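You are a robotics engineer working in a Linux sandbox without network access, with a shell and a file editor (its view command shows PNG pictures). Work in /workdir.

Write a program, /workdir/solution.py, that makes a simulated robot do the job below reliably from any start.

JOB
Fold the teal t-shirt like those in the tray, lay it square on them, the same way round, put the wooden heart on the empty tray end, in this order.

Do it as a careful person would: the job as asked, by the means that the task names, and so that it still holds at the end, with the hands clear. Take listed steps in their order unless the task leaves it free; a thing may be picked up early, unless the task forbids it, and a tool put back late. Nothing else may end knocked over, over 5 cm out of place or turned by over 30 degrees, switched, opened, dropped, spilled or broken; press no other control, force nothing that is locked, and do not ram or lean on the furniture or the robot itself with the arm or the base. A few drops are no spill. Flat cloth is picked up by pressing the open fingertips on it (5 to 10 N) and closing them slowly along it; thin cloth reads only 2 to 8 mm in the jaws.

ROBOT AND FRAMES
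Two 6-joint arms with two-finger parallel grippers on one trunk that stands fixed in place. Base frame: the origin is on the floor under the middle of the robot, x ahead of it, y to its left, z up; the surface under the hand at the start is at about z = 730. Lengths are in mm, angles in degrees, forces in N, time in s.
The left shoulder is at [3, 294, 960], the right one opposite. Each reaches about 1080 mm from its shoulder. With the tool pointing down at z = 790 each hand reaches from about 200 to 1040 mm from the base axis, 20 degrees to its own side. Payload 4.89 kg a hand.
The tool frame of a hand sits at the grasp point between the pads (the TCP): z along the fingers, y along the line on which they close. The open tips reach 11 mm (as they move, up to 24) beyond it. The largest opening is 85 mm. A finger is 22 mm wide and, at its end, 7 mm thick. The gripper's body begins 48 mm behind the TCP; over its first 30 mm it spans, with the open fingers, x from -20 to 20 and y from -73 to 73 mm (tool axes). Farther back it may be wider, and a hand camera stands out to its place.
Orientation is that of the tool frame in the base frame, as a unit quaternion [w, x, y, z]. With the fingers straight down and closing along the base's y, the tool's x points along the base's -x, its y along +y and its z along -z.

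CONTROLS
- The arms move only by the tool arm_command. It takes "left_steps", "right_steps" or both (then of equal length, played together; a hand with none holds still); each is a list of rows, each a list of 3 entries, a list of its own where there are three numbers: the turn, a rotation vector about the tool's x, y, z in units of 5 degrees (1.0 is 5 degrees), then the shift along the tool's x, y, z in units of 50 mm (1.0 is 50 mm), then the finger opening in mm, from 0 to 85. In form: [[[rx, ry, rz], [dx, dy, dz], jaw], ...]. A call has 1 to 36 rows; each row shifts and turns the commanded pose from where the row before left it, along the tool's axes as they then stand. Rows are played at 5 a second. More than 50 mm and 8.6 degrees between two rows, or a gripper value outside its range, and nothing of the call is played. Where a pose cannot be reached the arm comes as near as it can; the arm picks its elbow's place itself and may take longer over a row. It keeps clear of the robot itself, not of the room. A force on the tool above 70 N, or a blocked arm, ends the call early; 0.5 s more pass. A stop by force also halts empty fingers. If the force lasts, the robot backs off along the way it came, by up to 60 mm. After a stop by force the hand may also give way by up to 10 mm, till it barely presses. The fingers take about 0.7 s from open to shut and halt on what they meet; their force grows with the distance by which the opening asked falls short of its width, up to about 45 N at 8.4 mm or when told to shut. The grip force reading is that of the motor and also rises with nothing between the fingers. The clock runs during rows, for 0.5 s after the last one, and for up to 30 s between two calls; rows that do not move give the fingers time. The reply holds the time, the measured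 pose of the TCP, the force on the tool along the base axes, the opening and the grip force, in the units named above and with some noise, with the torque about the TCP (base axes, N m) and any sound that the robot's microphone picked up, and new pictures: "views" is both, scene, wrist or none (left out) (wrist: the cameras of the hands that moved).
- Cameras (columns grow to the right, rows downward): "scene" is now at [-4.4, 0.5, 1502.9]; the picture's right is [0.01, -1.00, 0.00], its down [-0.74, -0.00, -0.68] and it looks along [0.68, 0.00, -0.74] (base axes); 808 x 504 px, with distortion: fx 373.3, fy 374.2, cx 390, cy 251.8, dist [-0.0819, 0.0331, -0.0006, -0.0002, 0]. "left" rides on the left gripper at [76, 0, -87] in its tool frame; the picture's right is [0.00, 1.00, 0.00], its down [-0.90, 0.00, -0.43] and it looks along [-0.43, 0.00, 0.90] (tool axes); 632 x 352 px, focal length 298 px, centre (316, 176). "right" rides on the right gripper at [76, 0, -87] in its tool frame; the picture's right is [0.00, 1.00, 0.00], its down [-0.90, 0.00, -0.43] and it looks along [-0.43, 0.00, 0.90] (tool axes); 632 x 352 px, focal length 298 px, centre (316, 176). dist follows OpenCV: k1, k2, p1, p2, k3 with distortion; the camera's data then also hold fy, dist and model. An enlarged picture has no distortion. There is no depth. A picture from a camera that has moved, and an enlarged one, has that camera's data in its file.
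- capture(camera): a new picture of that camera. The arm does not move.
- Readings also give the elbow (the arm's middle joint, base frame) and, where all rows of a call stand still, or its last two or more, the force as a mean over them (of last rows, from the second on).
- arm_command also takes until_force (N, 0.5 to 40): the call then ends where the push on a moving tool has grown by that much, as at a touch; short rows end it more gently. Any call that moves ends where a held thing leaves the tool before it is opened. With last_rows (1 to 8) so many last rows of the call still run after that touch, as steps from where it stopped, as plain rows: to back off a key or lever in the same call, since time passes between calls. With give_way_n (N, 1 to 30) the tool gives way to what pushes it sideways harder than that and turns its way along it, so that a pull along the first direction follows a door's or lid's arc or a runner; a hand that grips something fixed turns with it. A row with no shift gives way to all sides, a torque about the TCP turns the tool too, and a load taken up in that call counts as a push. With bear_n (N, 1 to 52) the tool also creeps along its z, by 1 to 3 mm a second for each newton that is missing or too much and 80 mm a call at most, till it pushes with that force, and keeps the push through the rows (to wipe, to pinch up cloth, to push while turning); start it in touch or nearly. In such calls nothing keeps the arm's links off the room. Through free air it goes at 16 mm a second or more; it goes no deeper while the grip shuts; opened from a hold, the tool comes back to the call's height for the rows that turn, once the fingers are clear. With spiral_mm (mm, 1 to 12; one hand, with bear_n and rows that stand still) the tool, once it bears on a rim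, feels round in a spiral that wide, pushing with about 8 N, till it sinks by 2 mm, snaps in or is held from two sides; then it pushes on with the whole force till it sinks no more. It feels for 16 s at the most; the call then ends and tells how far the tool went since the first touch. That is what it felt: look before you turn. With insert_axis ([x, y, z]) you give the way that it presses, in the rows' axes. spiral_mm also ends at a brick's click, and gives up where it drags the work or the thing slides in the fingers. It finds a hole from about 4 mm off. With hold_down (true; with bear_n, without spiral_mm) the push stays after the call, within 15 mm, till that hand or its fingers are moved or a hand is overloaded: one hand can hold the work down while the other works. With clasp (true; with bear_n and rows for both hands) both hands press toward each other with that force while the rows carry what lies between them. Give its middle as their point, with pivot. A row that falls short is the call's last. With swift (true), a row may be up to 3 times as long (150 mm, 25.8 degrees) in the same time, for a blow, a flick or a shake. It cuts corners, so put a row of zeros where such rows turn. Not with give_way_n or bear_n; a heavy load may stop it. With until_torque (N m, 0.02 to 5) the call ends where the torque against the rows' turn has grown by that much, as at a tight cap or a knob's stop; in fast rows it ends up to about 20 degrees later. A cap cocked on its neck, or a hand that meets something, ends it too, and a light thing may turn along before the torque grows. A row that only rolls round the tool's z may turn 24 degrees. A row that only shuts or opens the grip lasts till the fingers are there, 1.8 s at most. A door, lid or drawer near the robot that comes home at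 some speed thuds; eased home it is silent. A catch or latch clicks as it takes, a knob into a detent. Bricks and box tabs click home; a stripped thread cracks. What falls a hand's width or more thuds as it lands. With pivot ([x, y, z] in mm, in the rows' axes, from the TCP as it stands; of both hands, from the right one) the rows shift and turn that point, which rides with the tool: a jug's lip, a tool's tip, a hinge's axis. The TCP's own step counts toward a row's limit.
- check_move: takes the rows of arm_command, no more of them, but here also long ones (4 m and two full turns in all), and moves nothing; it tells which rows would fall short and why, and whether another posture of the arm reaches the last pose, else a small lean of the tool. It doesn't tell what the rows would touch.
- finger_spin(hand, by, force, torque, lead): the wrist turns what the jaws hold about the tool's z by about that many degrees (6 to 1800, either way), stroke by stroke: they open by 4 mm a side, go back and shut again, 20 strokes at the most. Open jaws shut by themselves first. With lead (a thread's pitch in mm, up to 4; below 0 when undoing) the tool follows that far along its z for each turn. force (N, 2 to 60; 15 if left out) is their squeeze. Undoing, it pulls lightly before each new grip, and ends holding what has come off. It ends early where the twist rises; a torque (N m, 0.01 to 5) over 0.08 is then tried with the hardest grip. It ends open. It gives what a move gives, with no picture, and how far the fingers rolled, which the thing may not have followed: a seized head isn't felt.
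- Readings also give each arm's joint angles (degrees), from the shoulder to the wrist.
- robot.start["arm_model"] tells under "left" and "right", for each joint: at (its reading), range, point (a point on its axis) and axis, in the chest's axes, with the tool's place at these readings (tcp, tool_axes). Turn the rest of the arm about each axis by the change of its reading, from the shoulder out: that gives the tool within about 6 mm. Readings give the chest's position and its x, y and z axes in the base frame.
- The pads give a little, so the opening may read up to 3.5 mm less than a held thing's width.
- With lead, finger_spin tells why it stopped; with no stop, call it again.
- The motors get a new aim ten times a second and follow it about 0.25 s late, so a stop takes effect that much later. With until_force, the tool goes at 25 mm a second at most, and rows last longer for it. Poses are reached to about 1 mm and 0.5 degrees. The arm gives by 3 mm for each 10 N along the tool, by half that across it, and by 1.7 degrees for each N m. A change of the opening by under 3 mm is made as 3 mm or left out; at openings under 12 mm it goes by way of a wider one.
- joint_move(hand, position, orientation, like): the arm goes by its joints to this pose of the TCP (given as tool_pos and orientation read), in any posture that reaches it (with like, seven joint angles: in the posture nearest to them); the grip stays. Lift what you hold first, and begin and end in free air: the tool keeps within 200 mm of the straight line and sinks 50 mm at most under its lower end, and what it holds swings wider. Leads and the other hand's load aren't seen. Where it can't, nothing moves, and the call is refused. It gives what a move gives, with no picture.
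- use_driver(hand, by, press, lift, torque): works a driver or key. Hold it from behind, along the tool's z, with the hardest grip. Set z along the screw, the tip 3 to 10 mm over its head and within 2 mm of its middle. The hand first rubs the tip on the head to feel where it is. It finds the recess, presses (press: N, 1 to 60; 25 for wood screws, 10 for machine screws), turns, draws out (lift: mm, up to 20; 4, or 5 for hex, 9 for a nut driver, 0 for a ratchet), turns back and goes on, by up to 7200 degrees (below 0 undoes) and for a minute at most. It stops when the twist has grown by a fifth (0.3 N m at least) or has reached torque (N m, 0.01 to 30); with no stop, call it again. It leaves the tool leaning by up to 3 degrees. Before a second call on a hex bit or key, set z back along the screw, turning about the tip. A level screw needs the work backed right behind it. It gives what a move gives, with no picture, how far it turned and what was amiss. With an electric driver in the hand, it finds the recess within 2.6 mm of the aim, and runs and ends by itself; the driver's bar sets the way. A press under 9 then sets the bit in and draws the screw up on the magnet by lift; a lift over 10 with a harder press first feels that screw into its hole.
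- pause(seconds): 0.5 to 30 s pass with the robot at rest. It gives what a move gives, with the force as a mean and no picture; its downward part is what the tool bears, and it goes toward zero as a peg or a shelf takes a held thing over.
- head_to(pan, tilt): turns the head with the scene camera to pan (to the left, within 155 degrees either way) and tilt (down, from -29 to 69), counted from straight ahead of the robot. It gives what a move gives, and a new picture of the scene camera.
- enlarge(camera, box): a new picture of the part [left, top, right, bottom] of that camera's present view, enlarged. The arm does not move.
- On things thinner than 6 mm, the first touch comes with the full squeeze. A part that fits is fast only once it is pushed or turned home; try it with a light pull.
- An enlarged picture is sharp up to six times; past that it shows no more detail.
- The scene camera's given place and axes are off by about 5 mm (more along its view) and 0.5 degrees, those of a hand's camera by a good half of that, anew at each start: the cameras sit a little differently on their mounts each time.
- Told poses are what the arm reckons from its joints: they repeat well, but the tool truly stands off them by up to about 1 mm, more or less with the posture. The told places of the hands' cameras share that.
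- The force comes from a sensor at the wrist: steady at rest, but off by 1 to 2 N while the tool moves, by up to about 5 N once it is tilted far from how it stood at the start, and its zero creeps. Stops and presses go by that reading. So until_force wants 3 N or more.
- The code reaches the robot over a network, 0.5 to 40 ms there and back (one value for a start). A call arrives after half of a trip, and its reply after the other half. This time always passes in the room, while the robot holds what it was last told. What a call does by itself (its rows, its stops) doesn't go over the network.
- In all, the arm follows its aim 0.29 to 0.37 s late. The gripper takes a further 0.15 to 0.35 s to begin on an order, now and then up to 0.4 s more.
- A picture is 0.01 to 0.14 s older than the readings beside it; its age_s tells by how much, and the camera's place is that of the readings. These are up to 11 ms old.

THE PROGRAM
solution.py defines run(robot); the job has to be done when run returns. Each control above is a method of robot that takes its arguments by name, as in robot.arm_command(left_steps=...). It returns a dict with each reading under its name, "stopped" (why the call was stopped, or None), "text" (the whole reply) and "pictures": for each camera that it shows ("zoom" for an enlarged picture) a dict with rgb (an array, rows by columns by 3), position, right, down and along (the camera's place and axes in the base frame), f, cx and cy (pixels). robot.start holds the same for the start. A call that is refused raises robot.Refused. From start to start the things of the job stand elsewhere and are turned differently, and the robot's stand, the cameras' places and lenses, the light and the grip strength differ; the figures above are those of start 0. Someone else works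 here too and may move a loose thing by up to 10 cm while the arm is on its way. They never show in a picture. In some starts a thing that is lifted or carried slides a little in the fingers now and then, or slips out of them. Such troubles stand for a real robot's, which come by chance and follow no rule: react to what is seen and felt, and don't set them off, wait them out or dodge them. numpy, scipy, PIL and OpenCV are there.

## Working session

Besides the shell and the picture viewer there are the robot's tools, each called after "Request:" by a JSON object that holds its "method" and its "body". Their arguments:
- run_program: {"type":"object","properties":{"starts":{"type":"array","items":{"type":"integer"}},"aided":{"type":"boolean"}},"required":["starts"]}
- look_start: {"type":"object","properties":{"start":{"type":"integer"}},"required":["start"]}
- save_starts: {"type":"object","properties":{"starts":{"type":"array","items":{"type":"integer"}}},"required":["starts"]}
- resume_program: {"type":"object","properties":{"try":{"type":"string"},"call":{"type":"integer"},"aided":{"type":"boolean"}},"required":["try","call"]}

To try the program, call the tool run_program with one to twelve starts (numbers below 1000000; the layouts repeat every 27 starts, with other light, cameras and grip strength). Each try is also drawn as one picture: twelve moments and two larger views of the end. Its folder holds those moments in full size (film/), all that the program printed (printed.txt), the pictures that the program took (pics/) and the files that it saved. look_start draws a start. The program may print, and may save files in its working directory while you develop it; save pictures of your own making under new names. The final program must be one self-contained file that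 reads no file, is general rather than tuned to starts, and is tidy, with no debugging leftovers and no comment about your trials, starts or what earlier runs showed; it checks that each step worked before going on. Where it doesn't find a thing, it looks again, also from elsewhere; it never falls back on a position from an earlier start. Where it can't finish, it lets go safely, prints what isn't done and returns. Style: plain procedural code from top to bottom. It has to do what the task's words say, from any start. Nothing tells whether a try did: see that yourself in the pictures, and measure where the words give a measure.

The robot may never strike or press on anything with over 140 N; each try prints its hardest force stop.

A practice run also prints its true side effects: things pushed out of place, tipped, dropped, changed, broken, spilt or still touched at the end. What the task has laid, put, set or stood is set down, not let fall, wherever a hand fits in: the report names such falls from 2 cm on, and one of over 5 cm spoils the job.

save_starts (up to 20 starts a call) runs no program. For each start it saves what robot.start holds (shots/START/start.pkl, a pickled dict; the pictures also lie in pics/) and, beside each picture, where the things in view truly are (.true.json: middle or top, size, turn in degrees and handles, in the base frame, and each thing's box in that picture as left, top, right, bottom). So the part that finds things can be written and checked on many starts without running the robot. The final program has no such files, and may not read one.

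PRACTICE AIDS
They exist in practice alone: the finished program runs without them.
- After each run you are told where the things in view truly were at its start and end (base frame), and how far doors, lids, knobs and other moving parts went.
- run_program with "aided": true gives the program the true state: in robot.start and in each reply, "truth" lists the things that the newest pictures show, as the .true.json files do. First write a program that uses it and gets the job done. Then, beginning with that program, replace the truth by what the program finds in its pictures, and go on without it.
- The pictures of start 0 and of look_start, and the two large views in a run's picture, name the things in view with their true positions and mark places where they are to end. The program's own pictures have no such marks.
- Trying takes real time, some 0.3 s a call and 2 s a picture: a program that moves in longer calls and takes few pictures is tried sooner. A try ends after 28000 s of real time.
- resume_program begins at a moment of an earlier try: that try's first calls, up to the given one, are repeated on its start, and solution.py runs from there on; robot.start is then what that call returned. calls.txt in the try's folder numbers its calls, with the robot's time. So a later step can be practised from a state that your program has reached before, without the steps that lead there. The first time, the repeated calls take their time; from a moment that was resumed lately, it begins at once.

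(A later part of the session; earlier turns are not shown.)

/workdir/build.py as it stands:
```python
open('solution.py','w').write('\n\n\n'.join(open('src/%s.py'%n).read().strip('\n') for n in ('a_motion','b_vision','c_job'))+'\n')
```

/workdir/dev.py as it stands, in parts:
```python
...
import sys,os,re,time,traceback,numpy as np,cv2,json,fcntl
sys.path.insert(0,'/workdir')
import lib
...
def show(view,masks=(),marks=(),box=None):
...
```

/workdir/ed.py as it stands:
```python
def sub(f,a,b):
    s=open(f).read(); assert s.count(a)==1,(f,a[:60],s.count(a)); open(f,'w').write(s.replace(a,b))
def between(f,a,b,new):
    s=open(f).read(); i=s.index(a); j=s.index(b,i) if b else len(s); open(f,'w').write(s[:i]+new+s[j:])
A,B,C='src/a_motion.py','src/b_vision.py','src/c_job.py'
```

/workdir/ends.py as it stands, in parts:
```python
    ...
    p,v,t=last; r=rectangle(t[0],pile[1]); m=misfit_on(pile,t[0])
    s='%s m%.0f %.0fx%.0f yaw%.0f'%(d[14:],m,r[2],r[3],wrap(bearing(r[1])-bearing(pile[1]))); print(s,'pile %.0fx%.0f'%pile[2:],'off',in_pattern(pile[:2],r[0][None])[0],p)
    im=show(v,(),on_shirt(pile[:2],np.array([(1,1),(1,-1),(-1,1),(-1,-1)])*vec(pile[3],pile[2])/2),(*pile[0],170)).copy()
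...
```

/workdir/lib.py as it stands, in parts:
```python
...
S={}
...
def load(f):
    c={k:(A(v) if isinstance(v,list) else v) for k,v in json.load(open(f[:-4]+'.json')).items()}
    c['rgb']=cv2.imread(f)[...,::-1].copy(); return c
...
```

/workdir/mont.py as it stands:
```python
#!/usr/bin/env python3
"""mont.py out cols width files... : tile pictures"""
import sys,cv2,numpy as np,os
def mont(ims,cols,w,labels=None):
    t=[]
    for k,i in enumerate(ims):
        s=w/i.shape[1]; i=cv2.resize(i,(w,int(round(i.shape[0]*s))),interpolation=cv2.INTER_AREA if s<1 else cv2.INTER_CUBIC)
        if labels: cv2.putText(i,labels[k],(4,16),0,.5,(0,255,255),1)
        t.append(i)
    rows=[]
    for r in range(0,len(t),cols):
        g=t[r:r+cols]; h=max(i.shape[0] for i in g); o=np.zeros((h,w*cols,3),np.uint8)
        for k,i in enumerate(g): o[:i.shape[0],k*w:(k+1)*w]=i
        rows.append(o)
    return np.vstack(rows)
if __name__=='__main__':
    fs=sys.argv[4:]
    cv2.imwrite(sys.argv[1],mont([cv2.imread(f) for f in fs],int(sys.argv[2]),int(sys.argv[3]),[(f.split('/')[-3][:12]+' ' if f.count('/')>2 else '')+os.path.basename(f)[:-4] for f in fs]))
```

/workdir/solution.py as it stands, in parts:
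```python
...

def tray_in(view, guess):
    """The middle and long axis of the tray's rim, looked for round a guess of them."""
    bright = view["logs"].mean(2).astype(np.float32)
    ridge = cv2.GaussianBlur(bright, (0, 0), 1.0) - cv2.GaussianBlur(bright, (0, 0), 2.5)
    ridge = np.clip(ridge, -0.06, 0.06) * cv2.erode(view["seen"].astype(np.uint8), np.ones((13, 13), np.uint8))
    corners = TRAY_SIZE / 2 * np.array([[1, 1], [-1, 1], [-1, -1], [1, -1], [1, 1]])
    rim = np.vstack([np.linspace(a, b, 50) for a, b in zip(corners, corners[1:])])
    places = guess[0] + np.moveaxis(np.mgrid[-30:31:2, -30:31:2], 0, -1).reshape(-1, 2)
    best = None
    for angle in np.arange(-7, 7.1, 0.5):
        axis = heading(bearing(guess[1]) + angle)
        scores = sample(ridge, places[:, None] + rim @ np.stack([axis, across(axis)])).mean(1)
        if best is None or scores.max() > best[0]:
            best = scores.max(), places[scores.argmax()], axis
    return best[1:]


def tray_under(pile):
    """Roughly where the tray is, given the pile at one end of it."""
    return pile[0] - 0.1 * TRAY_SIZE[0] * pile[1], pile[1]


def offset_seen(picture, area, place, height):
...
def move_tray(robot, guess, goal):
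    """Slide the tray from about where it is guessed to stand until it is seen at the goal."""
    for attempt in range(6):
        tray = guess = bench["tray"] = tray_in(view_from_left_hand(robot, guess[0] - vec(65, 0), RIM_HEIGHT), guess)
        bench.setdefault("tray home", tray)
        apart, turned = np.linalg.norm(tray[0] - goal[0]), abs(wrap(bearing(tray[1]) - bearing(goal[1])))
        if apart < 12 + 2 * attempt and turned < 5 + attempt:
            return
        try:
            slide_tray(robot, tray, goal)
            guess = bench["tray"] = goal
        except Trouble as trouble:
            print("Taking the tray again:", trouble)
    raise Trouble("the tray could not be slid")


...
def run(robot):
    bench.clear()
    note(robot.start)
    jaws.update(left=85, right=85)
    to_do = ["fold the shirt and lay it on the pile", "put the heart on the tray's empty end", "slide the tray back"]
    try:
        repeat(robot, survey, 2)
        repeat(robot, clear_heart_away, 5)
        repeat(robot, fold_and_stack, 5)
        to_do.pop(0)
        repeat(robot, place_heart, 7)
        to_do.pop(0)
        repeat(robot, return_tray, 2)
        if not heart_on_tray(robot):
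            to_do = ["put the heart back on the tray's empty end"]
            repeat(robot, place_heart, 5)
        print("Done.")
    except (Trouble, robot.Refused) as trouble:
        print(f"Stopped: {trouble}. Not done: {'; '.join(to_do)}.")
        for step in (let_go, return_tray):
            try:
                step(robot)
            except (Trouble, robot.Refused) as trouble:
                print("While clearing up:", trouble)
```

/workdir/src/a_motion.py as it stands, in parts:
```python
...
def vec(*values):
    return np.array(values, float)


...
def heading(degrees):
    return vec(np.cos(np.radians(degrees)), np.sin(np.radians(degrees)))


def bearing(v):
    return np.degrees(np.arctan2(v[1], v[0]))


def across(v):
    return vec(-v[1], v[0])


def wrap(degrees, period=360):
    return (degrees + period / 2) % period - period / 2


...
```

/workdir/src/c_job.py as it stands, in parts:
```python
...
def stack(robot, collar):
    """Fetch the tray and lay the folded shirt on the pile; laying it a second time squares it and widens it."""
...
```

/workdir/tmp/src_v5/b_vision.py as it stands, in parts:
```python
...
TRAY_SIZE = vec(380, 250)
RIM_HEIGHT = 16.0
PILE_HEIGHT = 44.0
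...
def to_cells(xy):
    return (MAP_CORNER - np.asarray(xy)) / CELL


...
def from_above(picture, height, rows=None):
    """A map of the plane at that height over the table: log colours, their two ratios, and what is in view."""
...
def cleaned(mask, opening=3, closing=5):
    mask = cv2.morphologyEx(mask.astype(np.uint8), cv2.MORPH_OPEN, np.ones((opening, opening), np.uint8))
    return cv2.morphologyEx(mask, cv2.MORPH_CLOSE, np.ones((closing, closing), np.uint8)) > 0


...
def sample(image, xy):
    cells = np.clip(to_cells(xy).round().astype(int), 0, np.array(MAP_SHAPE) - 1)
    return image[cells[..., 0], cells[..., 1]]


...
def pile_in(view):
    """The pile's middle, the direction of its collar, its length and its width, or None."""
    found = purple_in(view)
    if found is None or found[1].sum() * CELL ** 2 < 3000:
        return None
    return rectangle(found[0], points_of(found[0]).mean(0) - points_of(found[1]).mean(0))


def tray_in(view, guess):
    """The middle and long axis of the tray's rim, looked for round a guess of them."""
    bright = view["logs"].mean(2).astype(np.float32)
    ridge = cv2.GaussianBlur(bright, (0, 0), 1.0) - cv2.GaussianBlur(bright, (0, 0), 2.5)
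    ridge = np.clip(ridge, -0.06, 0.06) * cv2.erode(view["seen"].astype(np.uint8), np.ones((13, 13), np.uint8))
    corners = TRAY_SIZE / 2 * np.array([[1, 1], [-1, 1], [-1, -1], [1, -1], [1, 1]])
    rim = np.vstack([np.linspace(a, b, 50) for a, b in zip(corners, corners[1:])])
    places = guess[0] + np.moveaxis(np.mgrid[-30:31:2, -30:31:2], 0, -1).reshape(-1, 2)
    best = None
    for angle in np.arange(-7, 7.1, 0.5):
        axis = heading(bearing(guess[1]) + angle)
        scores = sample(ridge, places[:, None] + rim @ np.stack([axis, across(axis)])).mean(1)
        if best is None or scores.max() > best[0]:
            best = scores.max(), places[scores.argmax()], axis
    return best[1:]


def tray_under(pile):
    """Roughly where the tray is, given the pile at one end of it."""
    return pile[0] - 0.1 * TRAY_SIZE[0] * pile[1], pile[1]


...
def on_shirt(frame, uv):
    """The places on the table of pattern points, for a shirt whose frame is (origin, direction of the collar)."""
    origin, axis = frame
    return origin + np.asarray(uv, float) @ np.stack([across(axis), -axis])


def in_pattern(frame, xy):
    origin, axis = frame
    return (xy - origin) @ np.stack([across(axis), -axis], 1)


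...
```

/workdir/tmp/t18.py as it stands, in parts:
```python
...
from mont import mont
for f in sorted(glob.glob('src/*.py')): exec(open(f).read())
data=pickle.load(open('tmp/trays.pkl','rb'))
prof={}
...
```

```bash
cd /workdir; python3 - <<'E'
from ed import *
sub(B,'''    ridge = np.clip(ridge, -0.06, 0.06) * cv2.erode(view["seen"].astype(np.uint8), np.ones((13, 13), np.uint8))
    corners = TRAY_SIZE / 2 * np.array''','''    cloth = cleaned((view["green"] > 0.1) | (view["blue"] - view["green"] > 0.4))
    bare = cv2.erode((view["seen"] & ~cloth).astype(np.uint8), np.ones((9, 9), np.uint8))
    ridge = np.clip(ridge, -0.08, 0.08) * bare
    corners = (TRAY_SIZE - 5) / 2 * np.array''')
E
cat > tmp/t19.py <<'E'
import sys,glob,json,re,pickle; sys.path.insert(0,'/workdir')
from dev import *
from mont import mont
for f in sorted(glob.glob('src/*.py')): exec(open(f).read())
old={}
for f in sorted(glob.glob('tmp/src_v5/*.py')): exec(open(f).read(),old)
data=pickle.load(open('tmp/trays.pkl','rb')); ims=[]; rng=np.random.default_rng(0); nb=[0,0]
for p,g in data[int(sys.argv[1])::2]:
    v=from_above(lib.load(p),RIM_HEIGHT); g=(g[0]+rng.uniform(-8,8,2),g[1]); r=tray_in(v,g); o=old['tray_in'](v,g)
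    b=v['logs'].mean(2).astype(np.float32); ridge=cv2.GaussianBlur(b,(0,0),.7)-cv2.GaussianBlur(b,(0,0),2.5)
    def q(r):
        return min(sample(ridge,on_shirt(r,np.stack(np.meshgrid(s*np.arange(118,128.),np.linspace(90,170,30)),-1))).mean(0).max() for s in (1,-1))
    nb[0]+=q(r)<.06; nb[1]+=q(o)<.06
    if q(r)<.06 or np.linalg.norm(r[0]-o[0])>6:
        print(p[5:],r[0],'%.1f q%.2f'%(bearing(r[1]),q(r)),'old',o[0],'%.1f q%.2f'%(bearing(o[1]),q(o)),'guess',g[0],'%.0f'%bearing(g[1]))
        im=show(v,(),on_shirt(r,[(123,187),(-123,187),(123,-187),(-123,-187)]),(*r[0],260)).copy(); cv2.putText(im,p[5:],(2,14),0,.4,(0,255,255),1); ims.append(im)
print('bad new/old',nb); pickle.dump(ims,open('tmp/i%s.pkl'%sys.argv[1],'wb'))
E
(python3 tmp/t19.py 0 > tmp/o0.txt & python3 tmp/t19.py 1 > tmp/o1.txt; wait); cat tmp/o0.txt tmp/o1.txt | grep -v "start118/pics/[23]"; python3 -c "
import pickle,cv2
from mont import mont
a=pickle.load(open('tmp/i0.pkl','rb'))+pickle.load(open('tmp/i1.pkl','rb')); cv2.imwrite('tmp/m.png',mont(a[:48],8,235))"
```

```text
023_start10/pics/132_left.png [909. 421.] 3.5 q-0.00 old [905. 421.] 3.5 q-0.03 guess [913. 411.] 6
023_start10/pics/181_left.png [621. 222.] -4.4 q0.30 old [601. 224.] -4.4 q0.32 guess [611. 216.] -4
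023_start10/pics/203_left.png [961. 420.] 2.7 q0.26 old [911. 418.] 3.2 q0.20 guess [931. 412.] -0
023_start14/pics/195_left.png [552. 381.] -4.4 q0.30 old [528. 383.] -4.4 q0.30 guess [540. 373.] 0
023_start14/pics/264_left.png [818. 736.] 5.1 q0.32 old [842. 740.] 5.1 q0.31 guess [830. 730.] 11
023_start16/pics/163_left.png [548. 163.] -3.9 q0.23 old [564. 159.] -4.4 q0.23 guess [536. 149.] -0
023_start16/pics/192_left.png [745. 366.] 17.8 q0.12 old [763. 370.] 17.8 q0.18 guess [761. 350.] 23
024_start28/pics/202_left.png [512. 186.] -5.0 q0.37 old [504. 188.] -5.0 q0.37 guess [514. 174.] 0
024_start32/pics/145_left.png [529. 209.] -4.6 q0.19 old [513. 209.] -4.6 q0.18 guess [537. 205.] -0
024_start32/pics/168_left.png [527. 208.] -4.8 q0.19 old [511. 210.] -4.8 q0.19 guess [521. 208.] -3
024_start32/pics/209_left.png [527. 211.] -3.1 q0.19 old [553. 167.] -1.1 q0.00 guess [527. 191.] 4
024_start32/pics/237_left.png [797. 423.] -1.5 q0.14 old [779. 435.] 2.0 q0.12 guess [797. 407.] 6
024_start32/pics/258_left.png [758. 423.] -2.9 q0.17 old [758. 399.] -2.9 q0.01 guess [752. 405.] 4
024_start35/pics/158_left.png [536. 198.] -4.2 q0.29 old [542. 200.] -4.2 q0.28 guess [544. 182.] -1
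024_start35/pics/177_left.png [555. 211.] 0.2 q0.20 old [563. 159.] -0.3 q0.00 guess [535. 187.] 4
024_start35/pics/205_left.png [758. 382.] -1.3 q0.29 old [758. 360.] -1.3 q0.02 guess [762. 368.] 6
024_start36/pics/252_left.png [536. 178.] -3.7 q0.24 old [558. 176.] -4.2 q0.24 guess [534. 164.] -2
024_start36/pics/299_left.png [511. 177.] -3.8 q0.24 old [531. 175.] -4.8 q0.23 guess [505. 163.] -4
024_start40/pics/178_left.png [549. 267.] -4.6 q0.27 old [525. 269.] -4.6 q0.28 guess [531. 257.] 1
024_start51/pics/192_left.png [548. 220.] -3.5 q0.24 old [528. 222.] -3.5 q0.26 guess [538. 218.] -2
024_start52/pics/143_left.png [528. 222.] -4.2 q0.27 old [550. 220.] -4.7 q0.27 guess [528. 220.] -1
024_start52/pics/166_left.png [527. 221.] -4.1 q0.28 old [549. 221.] -4.6 q0.27 guess [521. 219.] -2
024_start53/pics/165_left.png [858. 424.] 18.5 q0.14 old [876. 430.] 18.5 q0.15 guess [856. 422.] 18
024_start53/pics/187_left.png [546. 230.] -3.9 q0.18 old [560. 230.] -3.9 q0.18 guess [542. 224.] -0
024_start53/pics/247_left.png [531. 229.] -4.8 q0.18 old [515. 231.] -4.8 q0.18 guess [533. 213.] 0
025_start108/pics/156_left.png [728. 384.] -7.9 q0.26 old [720. 386.] -8.4 q0.26 guess [728. 374.] -6
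025_start108/pics/197_left.png [528. 230.] -4.4 q0.28 old [510. 232.] -4.9 q0.28 guess [518. 214.] -5
025_start118/pics/148_left.png [909. 420.] 3.6 q0.22 old [911. 432.] 5.1 q0.01 guess [915. 418.] 7
025_start118/pics/194_left.png [596. 238.] -3.5 q0.23 old [570. 238.] -3.0 q0.26 guess [578. 238.] 1
025_start119/pics/188_left.png [542. 119.] -4.3 q0.23 old [534. 121.] -4.3 q0.24 guess [544. 113.] -2
025_start119/pics/207_left.png [558. 117.] -4.3 q0.25 old [538. 119.] -4.8 q0.25 guess [554. 103.] -2
025_start119/pics/226_left.png [542. 118.] -4.7 q0.23 old [532. 120.] -4.7 q0.23 guess [544. 114.] -3
025_start119/pics/262_left.png [676. 274.] -0.6 q0.29 old [698. 274.] -1.1 q0.27 guess [670. 270.] 0
025_start120/pics/221_left.png [544.  33.] -4.1 q0.18 old [522.  35.] -4.6 q0.20 guess [542.  25.] -4
025_start122/pics/231_left.png [548. 357.] -3.9 q0.24 old [526. 359.] -3.9 q0.25 guess [542. 351.] 0
025_start123/pics/255_left.png [697. 331.] 5.5 q0.20 old [701. 325.] 4.0 q0.21 guess [699. 329.] 9
025_start124/pics/190_left.png [544. 151.] -3.7 q0.24 old [526. 153.] -4.2 q0.25 guess [532. 151.] 0
025_start125/pics/185_left.png [539. 172.] -4.4 q0.31 old [513. 174.] -4.9 q0.32 guess [525. 170.] -1
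025_start125/pics/258_left.png [631. 350.] 10.6 q0.34 old [637. 352.] 9.6 q0.34 guess [641. 346.] 17
bad new/old [np.int64(1), np.int64(13)]
023_start10/pics/213_left.png [913. 418.] 3.0 q0.18 old [895. 418.] 3.0 q0.15 guess [915. 408.] 4
023_start14/pics/211_left.png [548. 381.] -3.6 q0.32 old [528. 383.] -4.6 q0.32 guess [540. 373.] 1
023_start14/pics/233_left.png [810. 734.] 4.7 q0.34 old [782. 734.] 4.7 q0.27 guess [788. 722.] 10
023_start14/pics/254_left.png [813. 734.] 3.6 q0.31 old [781. 734.] 5.1 q0.27 guess [799. 730.] 11
023_start16/pics/181_left.png [548. 162.] -4.2 q0.22 old [532. 162.] -4.2 q0.24 guess [536. 150.] -0
023_start2/pics/254_left.png [811. 733.] 10.1 q0.36 old [811. 711.] 9.1 q0.02 guess [811. 709.] 11
023_start22/pics/177_left.png [542. 200.] 0.4 q0.20 old [520. 182.] 0.4 q0.05 guess [514. 184.] 7
024_start28/pics/191_left.png [531. 185.] -4.3 q0.36 old [549. 185.] -4.8 q0.35 guess [531. 183.] -0
024_start28/pics/212_left.png [539. 185.] -4.3 q0.36 old [531. 185.] -5.3 q0.36 guess [541. 173.] 0
024_start32/pics/226_left.png [528. 213.] -2.1 q0.15 old [512. 165.] -0.6 q0.00 guess [526. 189.] 5
024_start32/pics/247_left.png [783. 420.] -2.9 q0.15 old [783. 396.] -2.9 q0.01 guess [785. 408.] 4
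024_start36/pics/242_left.png [748. 375.] 21.4 q0.26 old [754. 377.] 20.9 q0.26 guess [760. 369.] 22
024_start36/pics/263_left.png [511. 176.] -4.2 q0.24 old [531. 176.] -4.2 q0.23 guess [509. 164.] -3
024_start53/pics/176_left.png [529. 230.] -3.7 q0.17 old [513. 232.] -4.2 q0.17 guess [523. 222.] 0
024_start53/pics/198_left.png [529. 230.] -4.8 q0.18 old [513. 232.] -4.8 q0.18 guess [527. 224.] -2
024_start53/pics/217_left.png [549. 228.] -4.7 q0.17 old [527. 230.] -4.7 q0.21 guess [535. 212.] 2
024_start53/pics/258_left.png [857. 422.] 18.8 q0.16 old [837. 426.] 22.3 q0.10 guess [865. 404.] 26
025_start108/pics/167_left.png [538. 229.] -3.9 q0.25 old [516. 231.] -4.4 q0.22 guess [538. 217.] -0
025_start108/pics/254_left.png [721. 382.] -8.7 q0.24 old [709. 384.] -9.7 q0.23 guess [723. 368.] -10
025_start119/pics/177_left.png [525. 120.] -4.5 q0.23 old [517. 122.] -5.0 q0.23 guess [529. 108.] -2
025_start123/pics/252_left.png [697. 332.] 5.6 q0.21 old [701. 326.] 3.6 q0.21 guess [697. 326.] 9
025_start125/pics/174_left.png [641. 350.] 10.5 q0.34 old [647. 352.] 10.0 q0.33 guess [647. 344.] 13
025_start125/pics/196_left.png [540. 171.] -4.1 q0.32 old [530. 173.] -4.6 q0.32 guess [542. 167.] -0
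025_start125/pics/215_left.png [539. 171.] -4.4 q0.37 old [533. 173.] -4.9 q0.37 guess [535. 169.] -0
025_start128/pics/159_left.png [530. 204.] -4.3 q0.17 old [512. 206.] -4.8 q0.17 guess [530. 194.] -3
025_start128/pics/242_left.png [794. 438.] -7.2 q0.14 old [812. 406.] -7.2 q0.01 guess [790. 412.] -0
025_start129/pics/325_left.png [730. 255.] -3.2 q0.24 old [750. 255.] -2.2 q0.25 guess [750. 247.] -0
bad new/old [np.int64(0), np.int64(12)]
```

View /workdir/tmp/m.png

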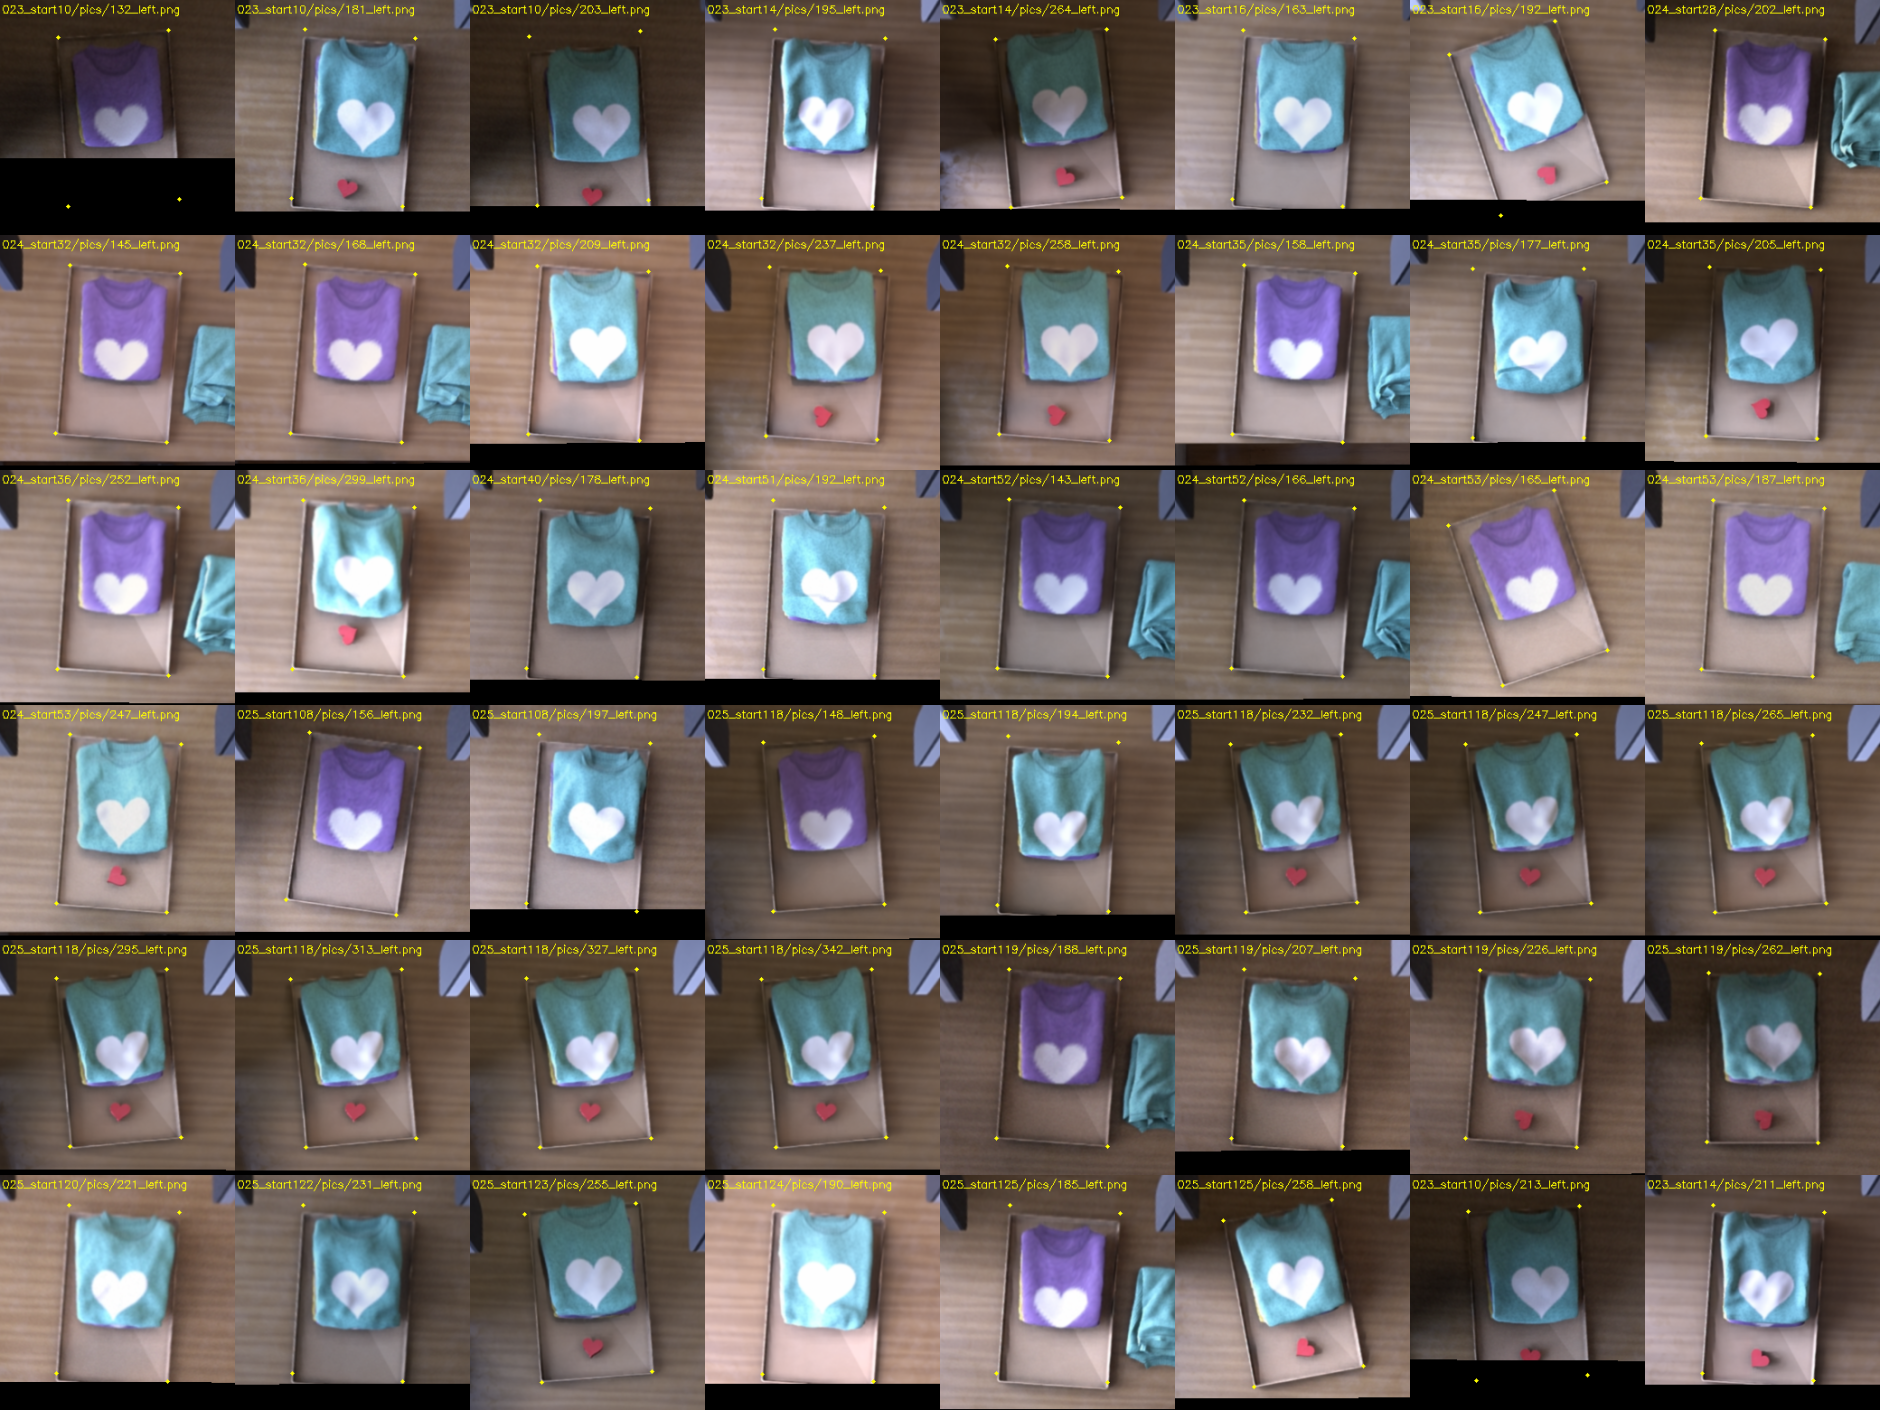

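```bash
cd /workdir; cat > tmp/t20.py <<'E'
import sys,glob,json,re,pickle; sys.path.insert(0,'/workdir')
from dev import *
from mont import mont
for f in sorted(glob.glob('src/*.py')): exec(open(f).read())
T={'024_start28':((527,434,-103),(524,437,-104)),'024_start30':((674,342,-78),(674,345,-77)),'024_start31':((686,427,-107),(687,427,-108)),'024_start32':((631,433,-93),(634,429,-94)),'024_start33':((604,376,-72),(604,373,-72)),'024_start34':((609,391,-100),(611,386,-101)),'024_start35':((640,382,-92),(634,383,-93)),'024_start36':((637,329,-69),(626,326,-68)),'024_start40':((528,649,-98),(526,649,-98)),'024_start51':((677,422,-93),(673,425,-93)),'024_start52':((505,447,-104),(504,448,-105)),'024_start53':((740,387,-71),(741,384,-71)),
'025_start108':((609,401,-98),(602,402,-99)),'025_start110':((694,710,-79),(695,707,-79)),'025_start118':((785,414,-86),(784,425,-85)),'025_start119':((550,283,-89),(555,279,-90)),'025_start120':((606,234,-76),(608,233,-77)),'025_start122':((676,725,-84),(672,727,-84)),'025_start123':((579,312,-86),(578,314,-86)),'025_start124':((626,336,-72),(624,335,-72)),'025_start125':((516,327,-79),(506,326,-79)),'025_start128':((676,455,-99),(676,453,-99)),'025_start129':((625,260,-92),(630,258,-93)),'025_start131':((475,437,-92),(475,438,-92))}
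data=pickle.load(open('tmp/trays.pkl','rb')); S=[]
for d,tt in T.items():
    ps=[p for p,g in data if d+'/' in p]
    for p,t in zip((ps[0],ps[-1]),tt):
        ax=heading(t[2]+90); S.append((p,(vec(*t[:2])+125*ax,ax)))
pickle.dump(S,open('tmp/traytruth.pkl','wb')); ims=[]
for p,tr in S:
    v=from_above(lib.load(p),RIM_HEIGHT); r=tray_in(v,tr)
    uv=np.stack(np.meshgrid(np.arange(140,-140,-1.),np.arange(150,225,1.)),-1); c=to_cells(on_shirt(tr,uv)).astype(np.float32)
    im=np.clip(np.exp(cv2.remap(v['logs'],c[...,1],c[...,0],cv2.INTER_LINEAR))[...,::-1]*1.3,0,255).astype(np.uint8).copy()
    e=in_pattern(tr,r[0][None])[0]; cv2.putText(im,p[9:-9]+' %.0f %.0f'%tuple(e),(2,10),0,.4,(0,255,255),1); ims.append(im)
cv2.imwrite('tmp/m.png',np.vstack([np.hstack(ims[k:k+6]) for k in range(0,48,6)]))
E
python3 tmp/t20.py
```

```text
(no output)
```

View /workdir/tmp/m.png

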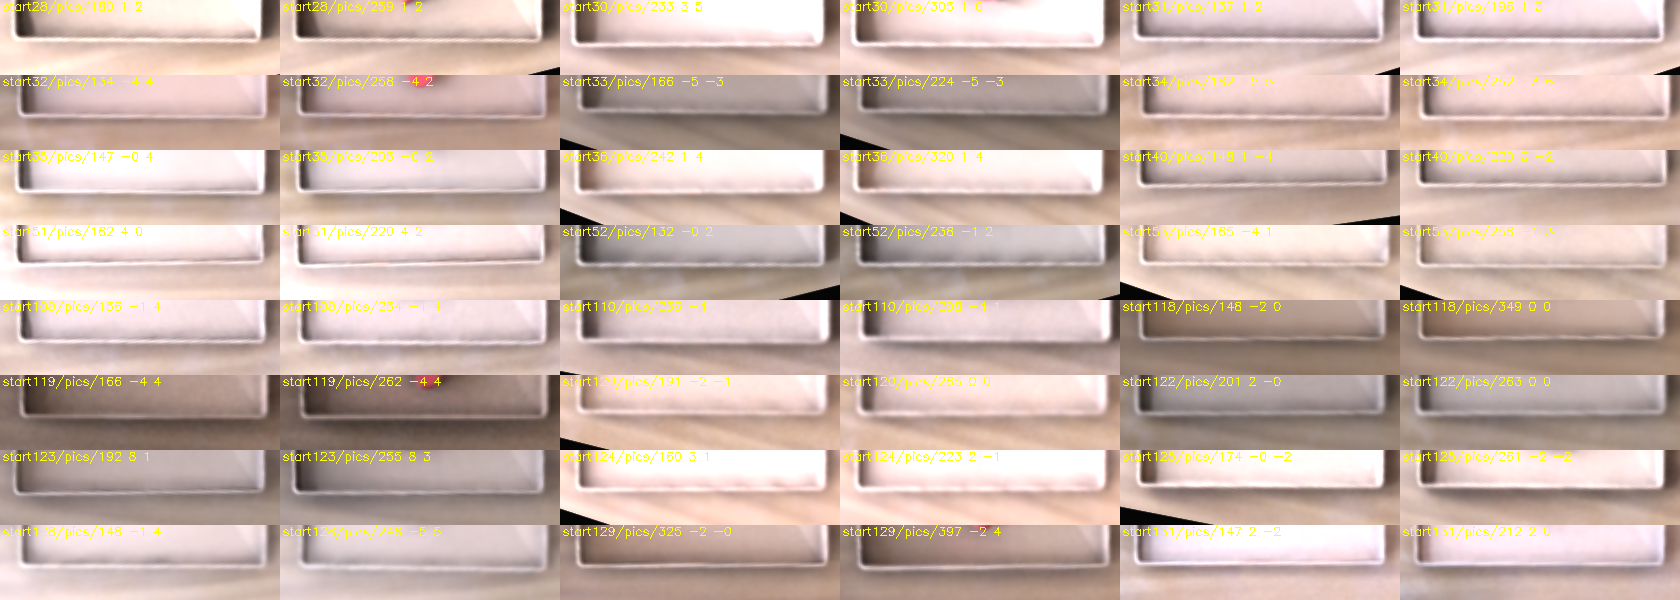

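```bash
cd /workdir; python3 - <<'E'
from ed import *
sub(B,'''    rim = np.vstack([np.linspace(a, b, 50) for a, b in zip(corners, corners[1:])])
''','''    rim = np.vstack([np.linspace(a, b, 50) for a, b in zip(corners, corners[1:])])
    shadow = rim * (1 + 14 / TRAY_SIZE)
''')
sub(B,'''        scores = sample(ridge, places[:, None] + rim @ np.stack([axis, across(axis)])).mean(1)
''','''        on_rim, beside = (sample(ridge, places[:, None] + ring @ np.stack([axis, across(axis)])) for ring in (rim, shadow))
        scores = (on_rim - 0.6 * beside).mean(1)
''')
E
cat > tmp/t21.py <<'E'
import sys,glob,json,re,pickle; sys.path.insert(0,'/workdir')
from dev import *
for f in sorted(glob.glob('src/*.py')): exec(open(f).read())
rng=np.random.default_rng(1)
if sys.argv[1]=='0':
  E=[]
  for p,tr in pickle.load(open('tmp/traytruth.pkl','rb')):
    r=tray_in(from_above(lib.load(p),RIM_HEIGHT),(tr[0]+rng.uniform(-20,20,2),heading(bearing(tr[1])+rng.uniform(-4,4)))); E.append([*in_pattern(tr,r[0][None])[0],wrap(bearing(r[1])-bearing(tr[1]))])
  E=np.array(E); print(np.abs(E).max(0).tolist(),E.std(0).tolist())
  # head camera
  E=[]
  for p,tr in pickle.load(open('tmp/traytruth.pkl','rb'))[::2]:
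    q=lib.load(p[:p.index('pics/')]+'pics/005_scene.png'); pl=pile_in(from_above(q,PILE_HEIGHT)); r=tray_in(from_above(q,RIM_HEIGHT),tray_under(pl)); E.append([*in_pattern(tr,r[0][None])[0],wrap(bearing(r[1])-bearing(tr[1]))])
  print(np.array(E).T)
else:
  last=None
  for p,g in pickle.load(open('tmp/trays.pkl','rb')):
    if '023_' in p: continue
    q=lib.load(p)
    if abs(bearing(g[1]))>9 or g[0][0]>620 or q['position'][0]>g[0][0]-165: continue
    r=tray_in(from_above(q,RIM_HEIGHT),(g[0]+rng.uniform(-8,8,2),g[1])); d=p.split('/')[1]
    print(('\n'+d if d!=last else ''),'%.0f,%.0f,%.1f'%(*r[0],bearing(r[1])),end=' '); last=d
E
(python3 tmp/t21.py 0 > tmp/o0.txt & python3 tmp/t21.py 1 > tmp/o1.txt; wait); cat tmp/o0.txt tmp/o1.txt
```

```text
[8.645709377150496, 6.6892384200220745, 2.0549397378168237] [3.160270555408044, 2.528379383390842, 0.6097035842338208]
[[ -1.  -8.  14. -16.  -7.  -1.  14.  -9.  11.   9.   0.   5.   8.   5.   4. -16. -13.  21.   9. -10.  -4.   7.  11.   5.]
 [  4.  12.   7.   9.   4.   1.   4.   4.  -8.   5.  -8.  -8.   1.   3.   9.   5.  -3.   4.  -6.  -0. -11.  -1.  -0.  -7.]
 [ -0.   0.  -1.  -0.  -0.  -0.  -1.  -0.  -1.  -0.  -1.   0.  -0.  -1.   1.  -1.  -1.   1.   1.  -0.  -1.   1.   0.  -1.]]

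024_start28 530,185,-4.3  512,184,-5.0  540,185,-4.3  540,182,-4.7 
024_start30 536,158,-4.0  537,158,-4.3 
024_start31 531,185,-4.6  532,184,-4.4 
024_start32 529,209,-4.6  546,208,-4.2  526,209,-4.8  547,206,-4.4  527,208,-4.2  529,211,-2.1 
024_start33 530,189,-4.4  532,185,-4.4 
024_start34 528,180,-4.1  529,179,-4.3 
024_start35 537,199,-4.7  539,198,-3.2 
024_start36 536,178,-4.2  510,177,-4.2  510,177,-4.3 
024_start40 527,267,-4.3  527,268,-4.5 
024_start51 530,222,-3.3  529,222,-3.5 
024_start52 528,223,-4.7  511,224,-4.2  526,222,-4.1  509,224,-4.2  508,223,-4.3 
024_start53 529,230,-3.7  545,231,-3.9  529,230,-4.3  529,229,-4.3 
025_start108 538,229,-3.9  514,230,-4.3  513,229,-4.6  515,230,-4.4 
025_start110 536,433,-4.1  536,434,-4.0  536,433,-3.9 
025_start118 574,240,-3.4  574,239,-3.2  575,239,-3.0 
025_start119 524,121,-4.5  543,120,-4.3  542,119,-4.7  542,117,-4.2 
025_start120 527,39,-3.9  527,38,-3.9  527,38,-4.2 
025_start122 529,359,-3.9  528,358,-3.5  529,358,-3.8 
025_start123 529,169,-3.4  528,168,-3.2  529,167,-3.2 
025_start124 529,153,-3.8  527,150,-3.7  529,152,-3.9 
025_start125 523,173,-3.9  540,171,-4.6  540,171,-4.5  542,171,-4.4 
025_start128 530,204,-4.3  513,206,-5.0  527,206,-3.8  509,206,-4.9  510,204,-4.4  509,205,-4.7 
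025_start129 527,134,-4.3  527,135,-4.2  527,129,-4.2 
025_start131 603,434,-2.4  528,218,-3.1  528,218,-3.0  527,218,-3.2  600,435,-2.6  601,434,-2.9 
```

```bash
cd /workdir; python3 - <<'E'
from ed import *
sub(B,'''        on_rim, beside = (sample(ridge, places[:, None] + ring @ np.stack([axis, across(axis)])) for ring in (rim, shadow))
        scores = (on_rim - 0.6 * beside).mean(1)
''','''        bright, dark = (sample(ridge, places[:, None] + ring @ np.stack([axis, across(axis)])) for ring in (rim, shadow))
        scores = (bright - 0.6 * dark).mean(1)
''')
between(B,'def tray_in(view, guess):','def tray_under','''def tray_in(view, guess):
    """The middle and long axis of the tray's rim, a bright line with a shadow round it, near a guess of them."""
    bright = view["logs"].mean(2).astype(np.float32)
    ridge = cv2.GaussianBlur(bright, (0, 0), 1.0) - cv2.GaussianBlur(bright, (0, 0), 2.5)
    cloth = cleaned((view["green"] > 0.1) | (view["blue"] - view["green"] > 0.4))
    bare = cv2.erode((view["seen"] & ~cloth).astype(np.uint8), np.ones((9, 9), np.uint8))
    ridge = np.clip(ridge, -0.08, 0.08) * bare
    corners = (TRAY_SIZE - 5) / 2 * np.array([[1, 1], [-1, 1], [-1, -1], [1, -1], [1, 1]])
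    rim = np.vstack([np.linspace(a, b, 50) for a, b in zip(corners, corners[1:])])
    rings = rim, rim * (1 + 14 / TRAY_SIZE)
    places = guess[0] + np.moveaxis(np.mgrid[-30:31:2, -30:31:2], 0, -1).reshape(-1, 2)
    best = None
    for angle in np.arange(-7, 7.1, 0.5):
        axis = heading(bearing(guess[1]) + angle)
        line, shadow = (sample(ridge, places[:, None] + ring @ np.stack([axis, across(axis)])) for ring in rings)
        scores = (line - 0.6 * shadow).mean(1)
        if best is None or scores.max() > best[0]:
            best = scores.max(), places[scores.argmax()], axis
    return best[1:]


''')
sub(C,"apart < 12 + 2 * attempt","apart < 12 + 3 * attempt")
sub(C,"for step in (let_go, return_tray):","for step in (let_go, return_tray, park):")
E
python3 build.py; awk 'length>120' solution.py; python3 -m py_compile solution.py; python3 tmp/t21.py 0 | head -n 1; cp -r src tmp/src_v6
```

```text
[8.645709377150496, 6.6892384200220745, 2.0549397378168237] [3.160270555408044, 2.528379383390842, 0.6097035842338208]
```

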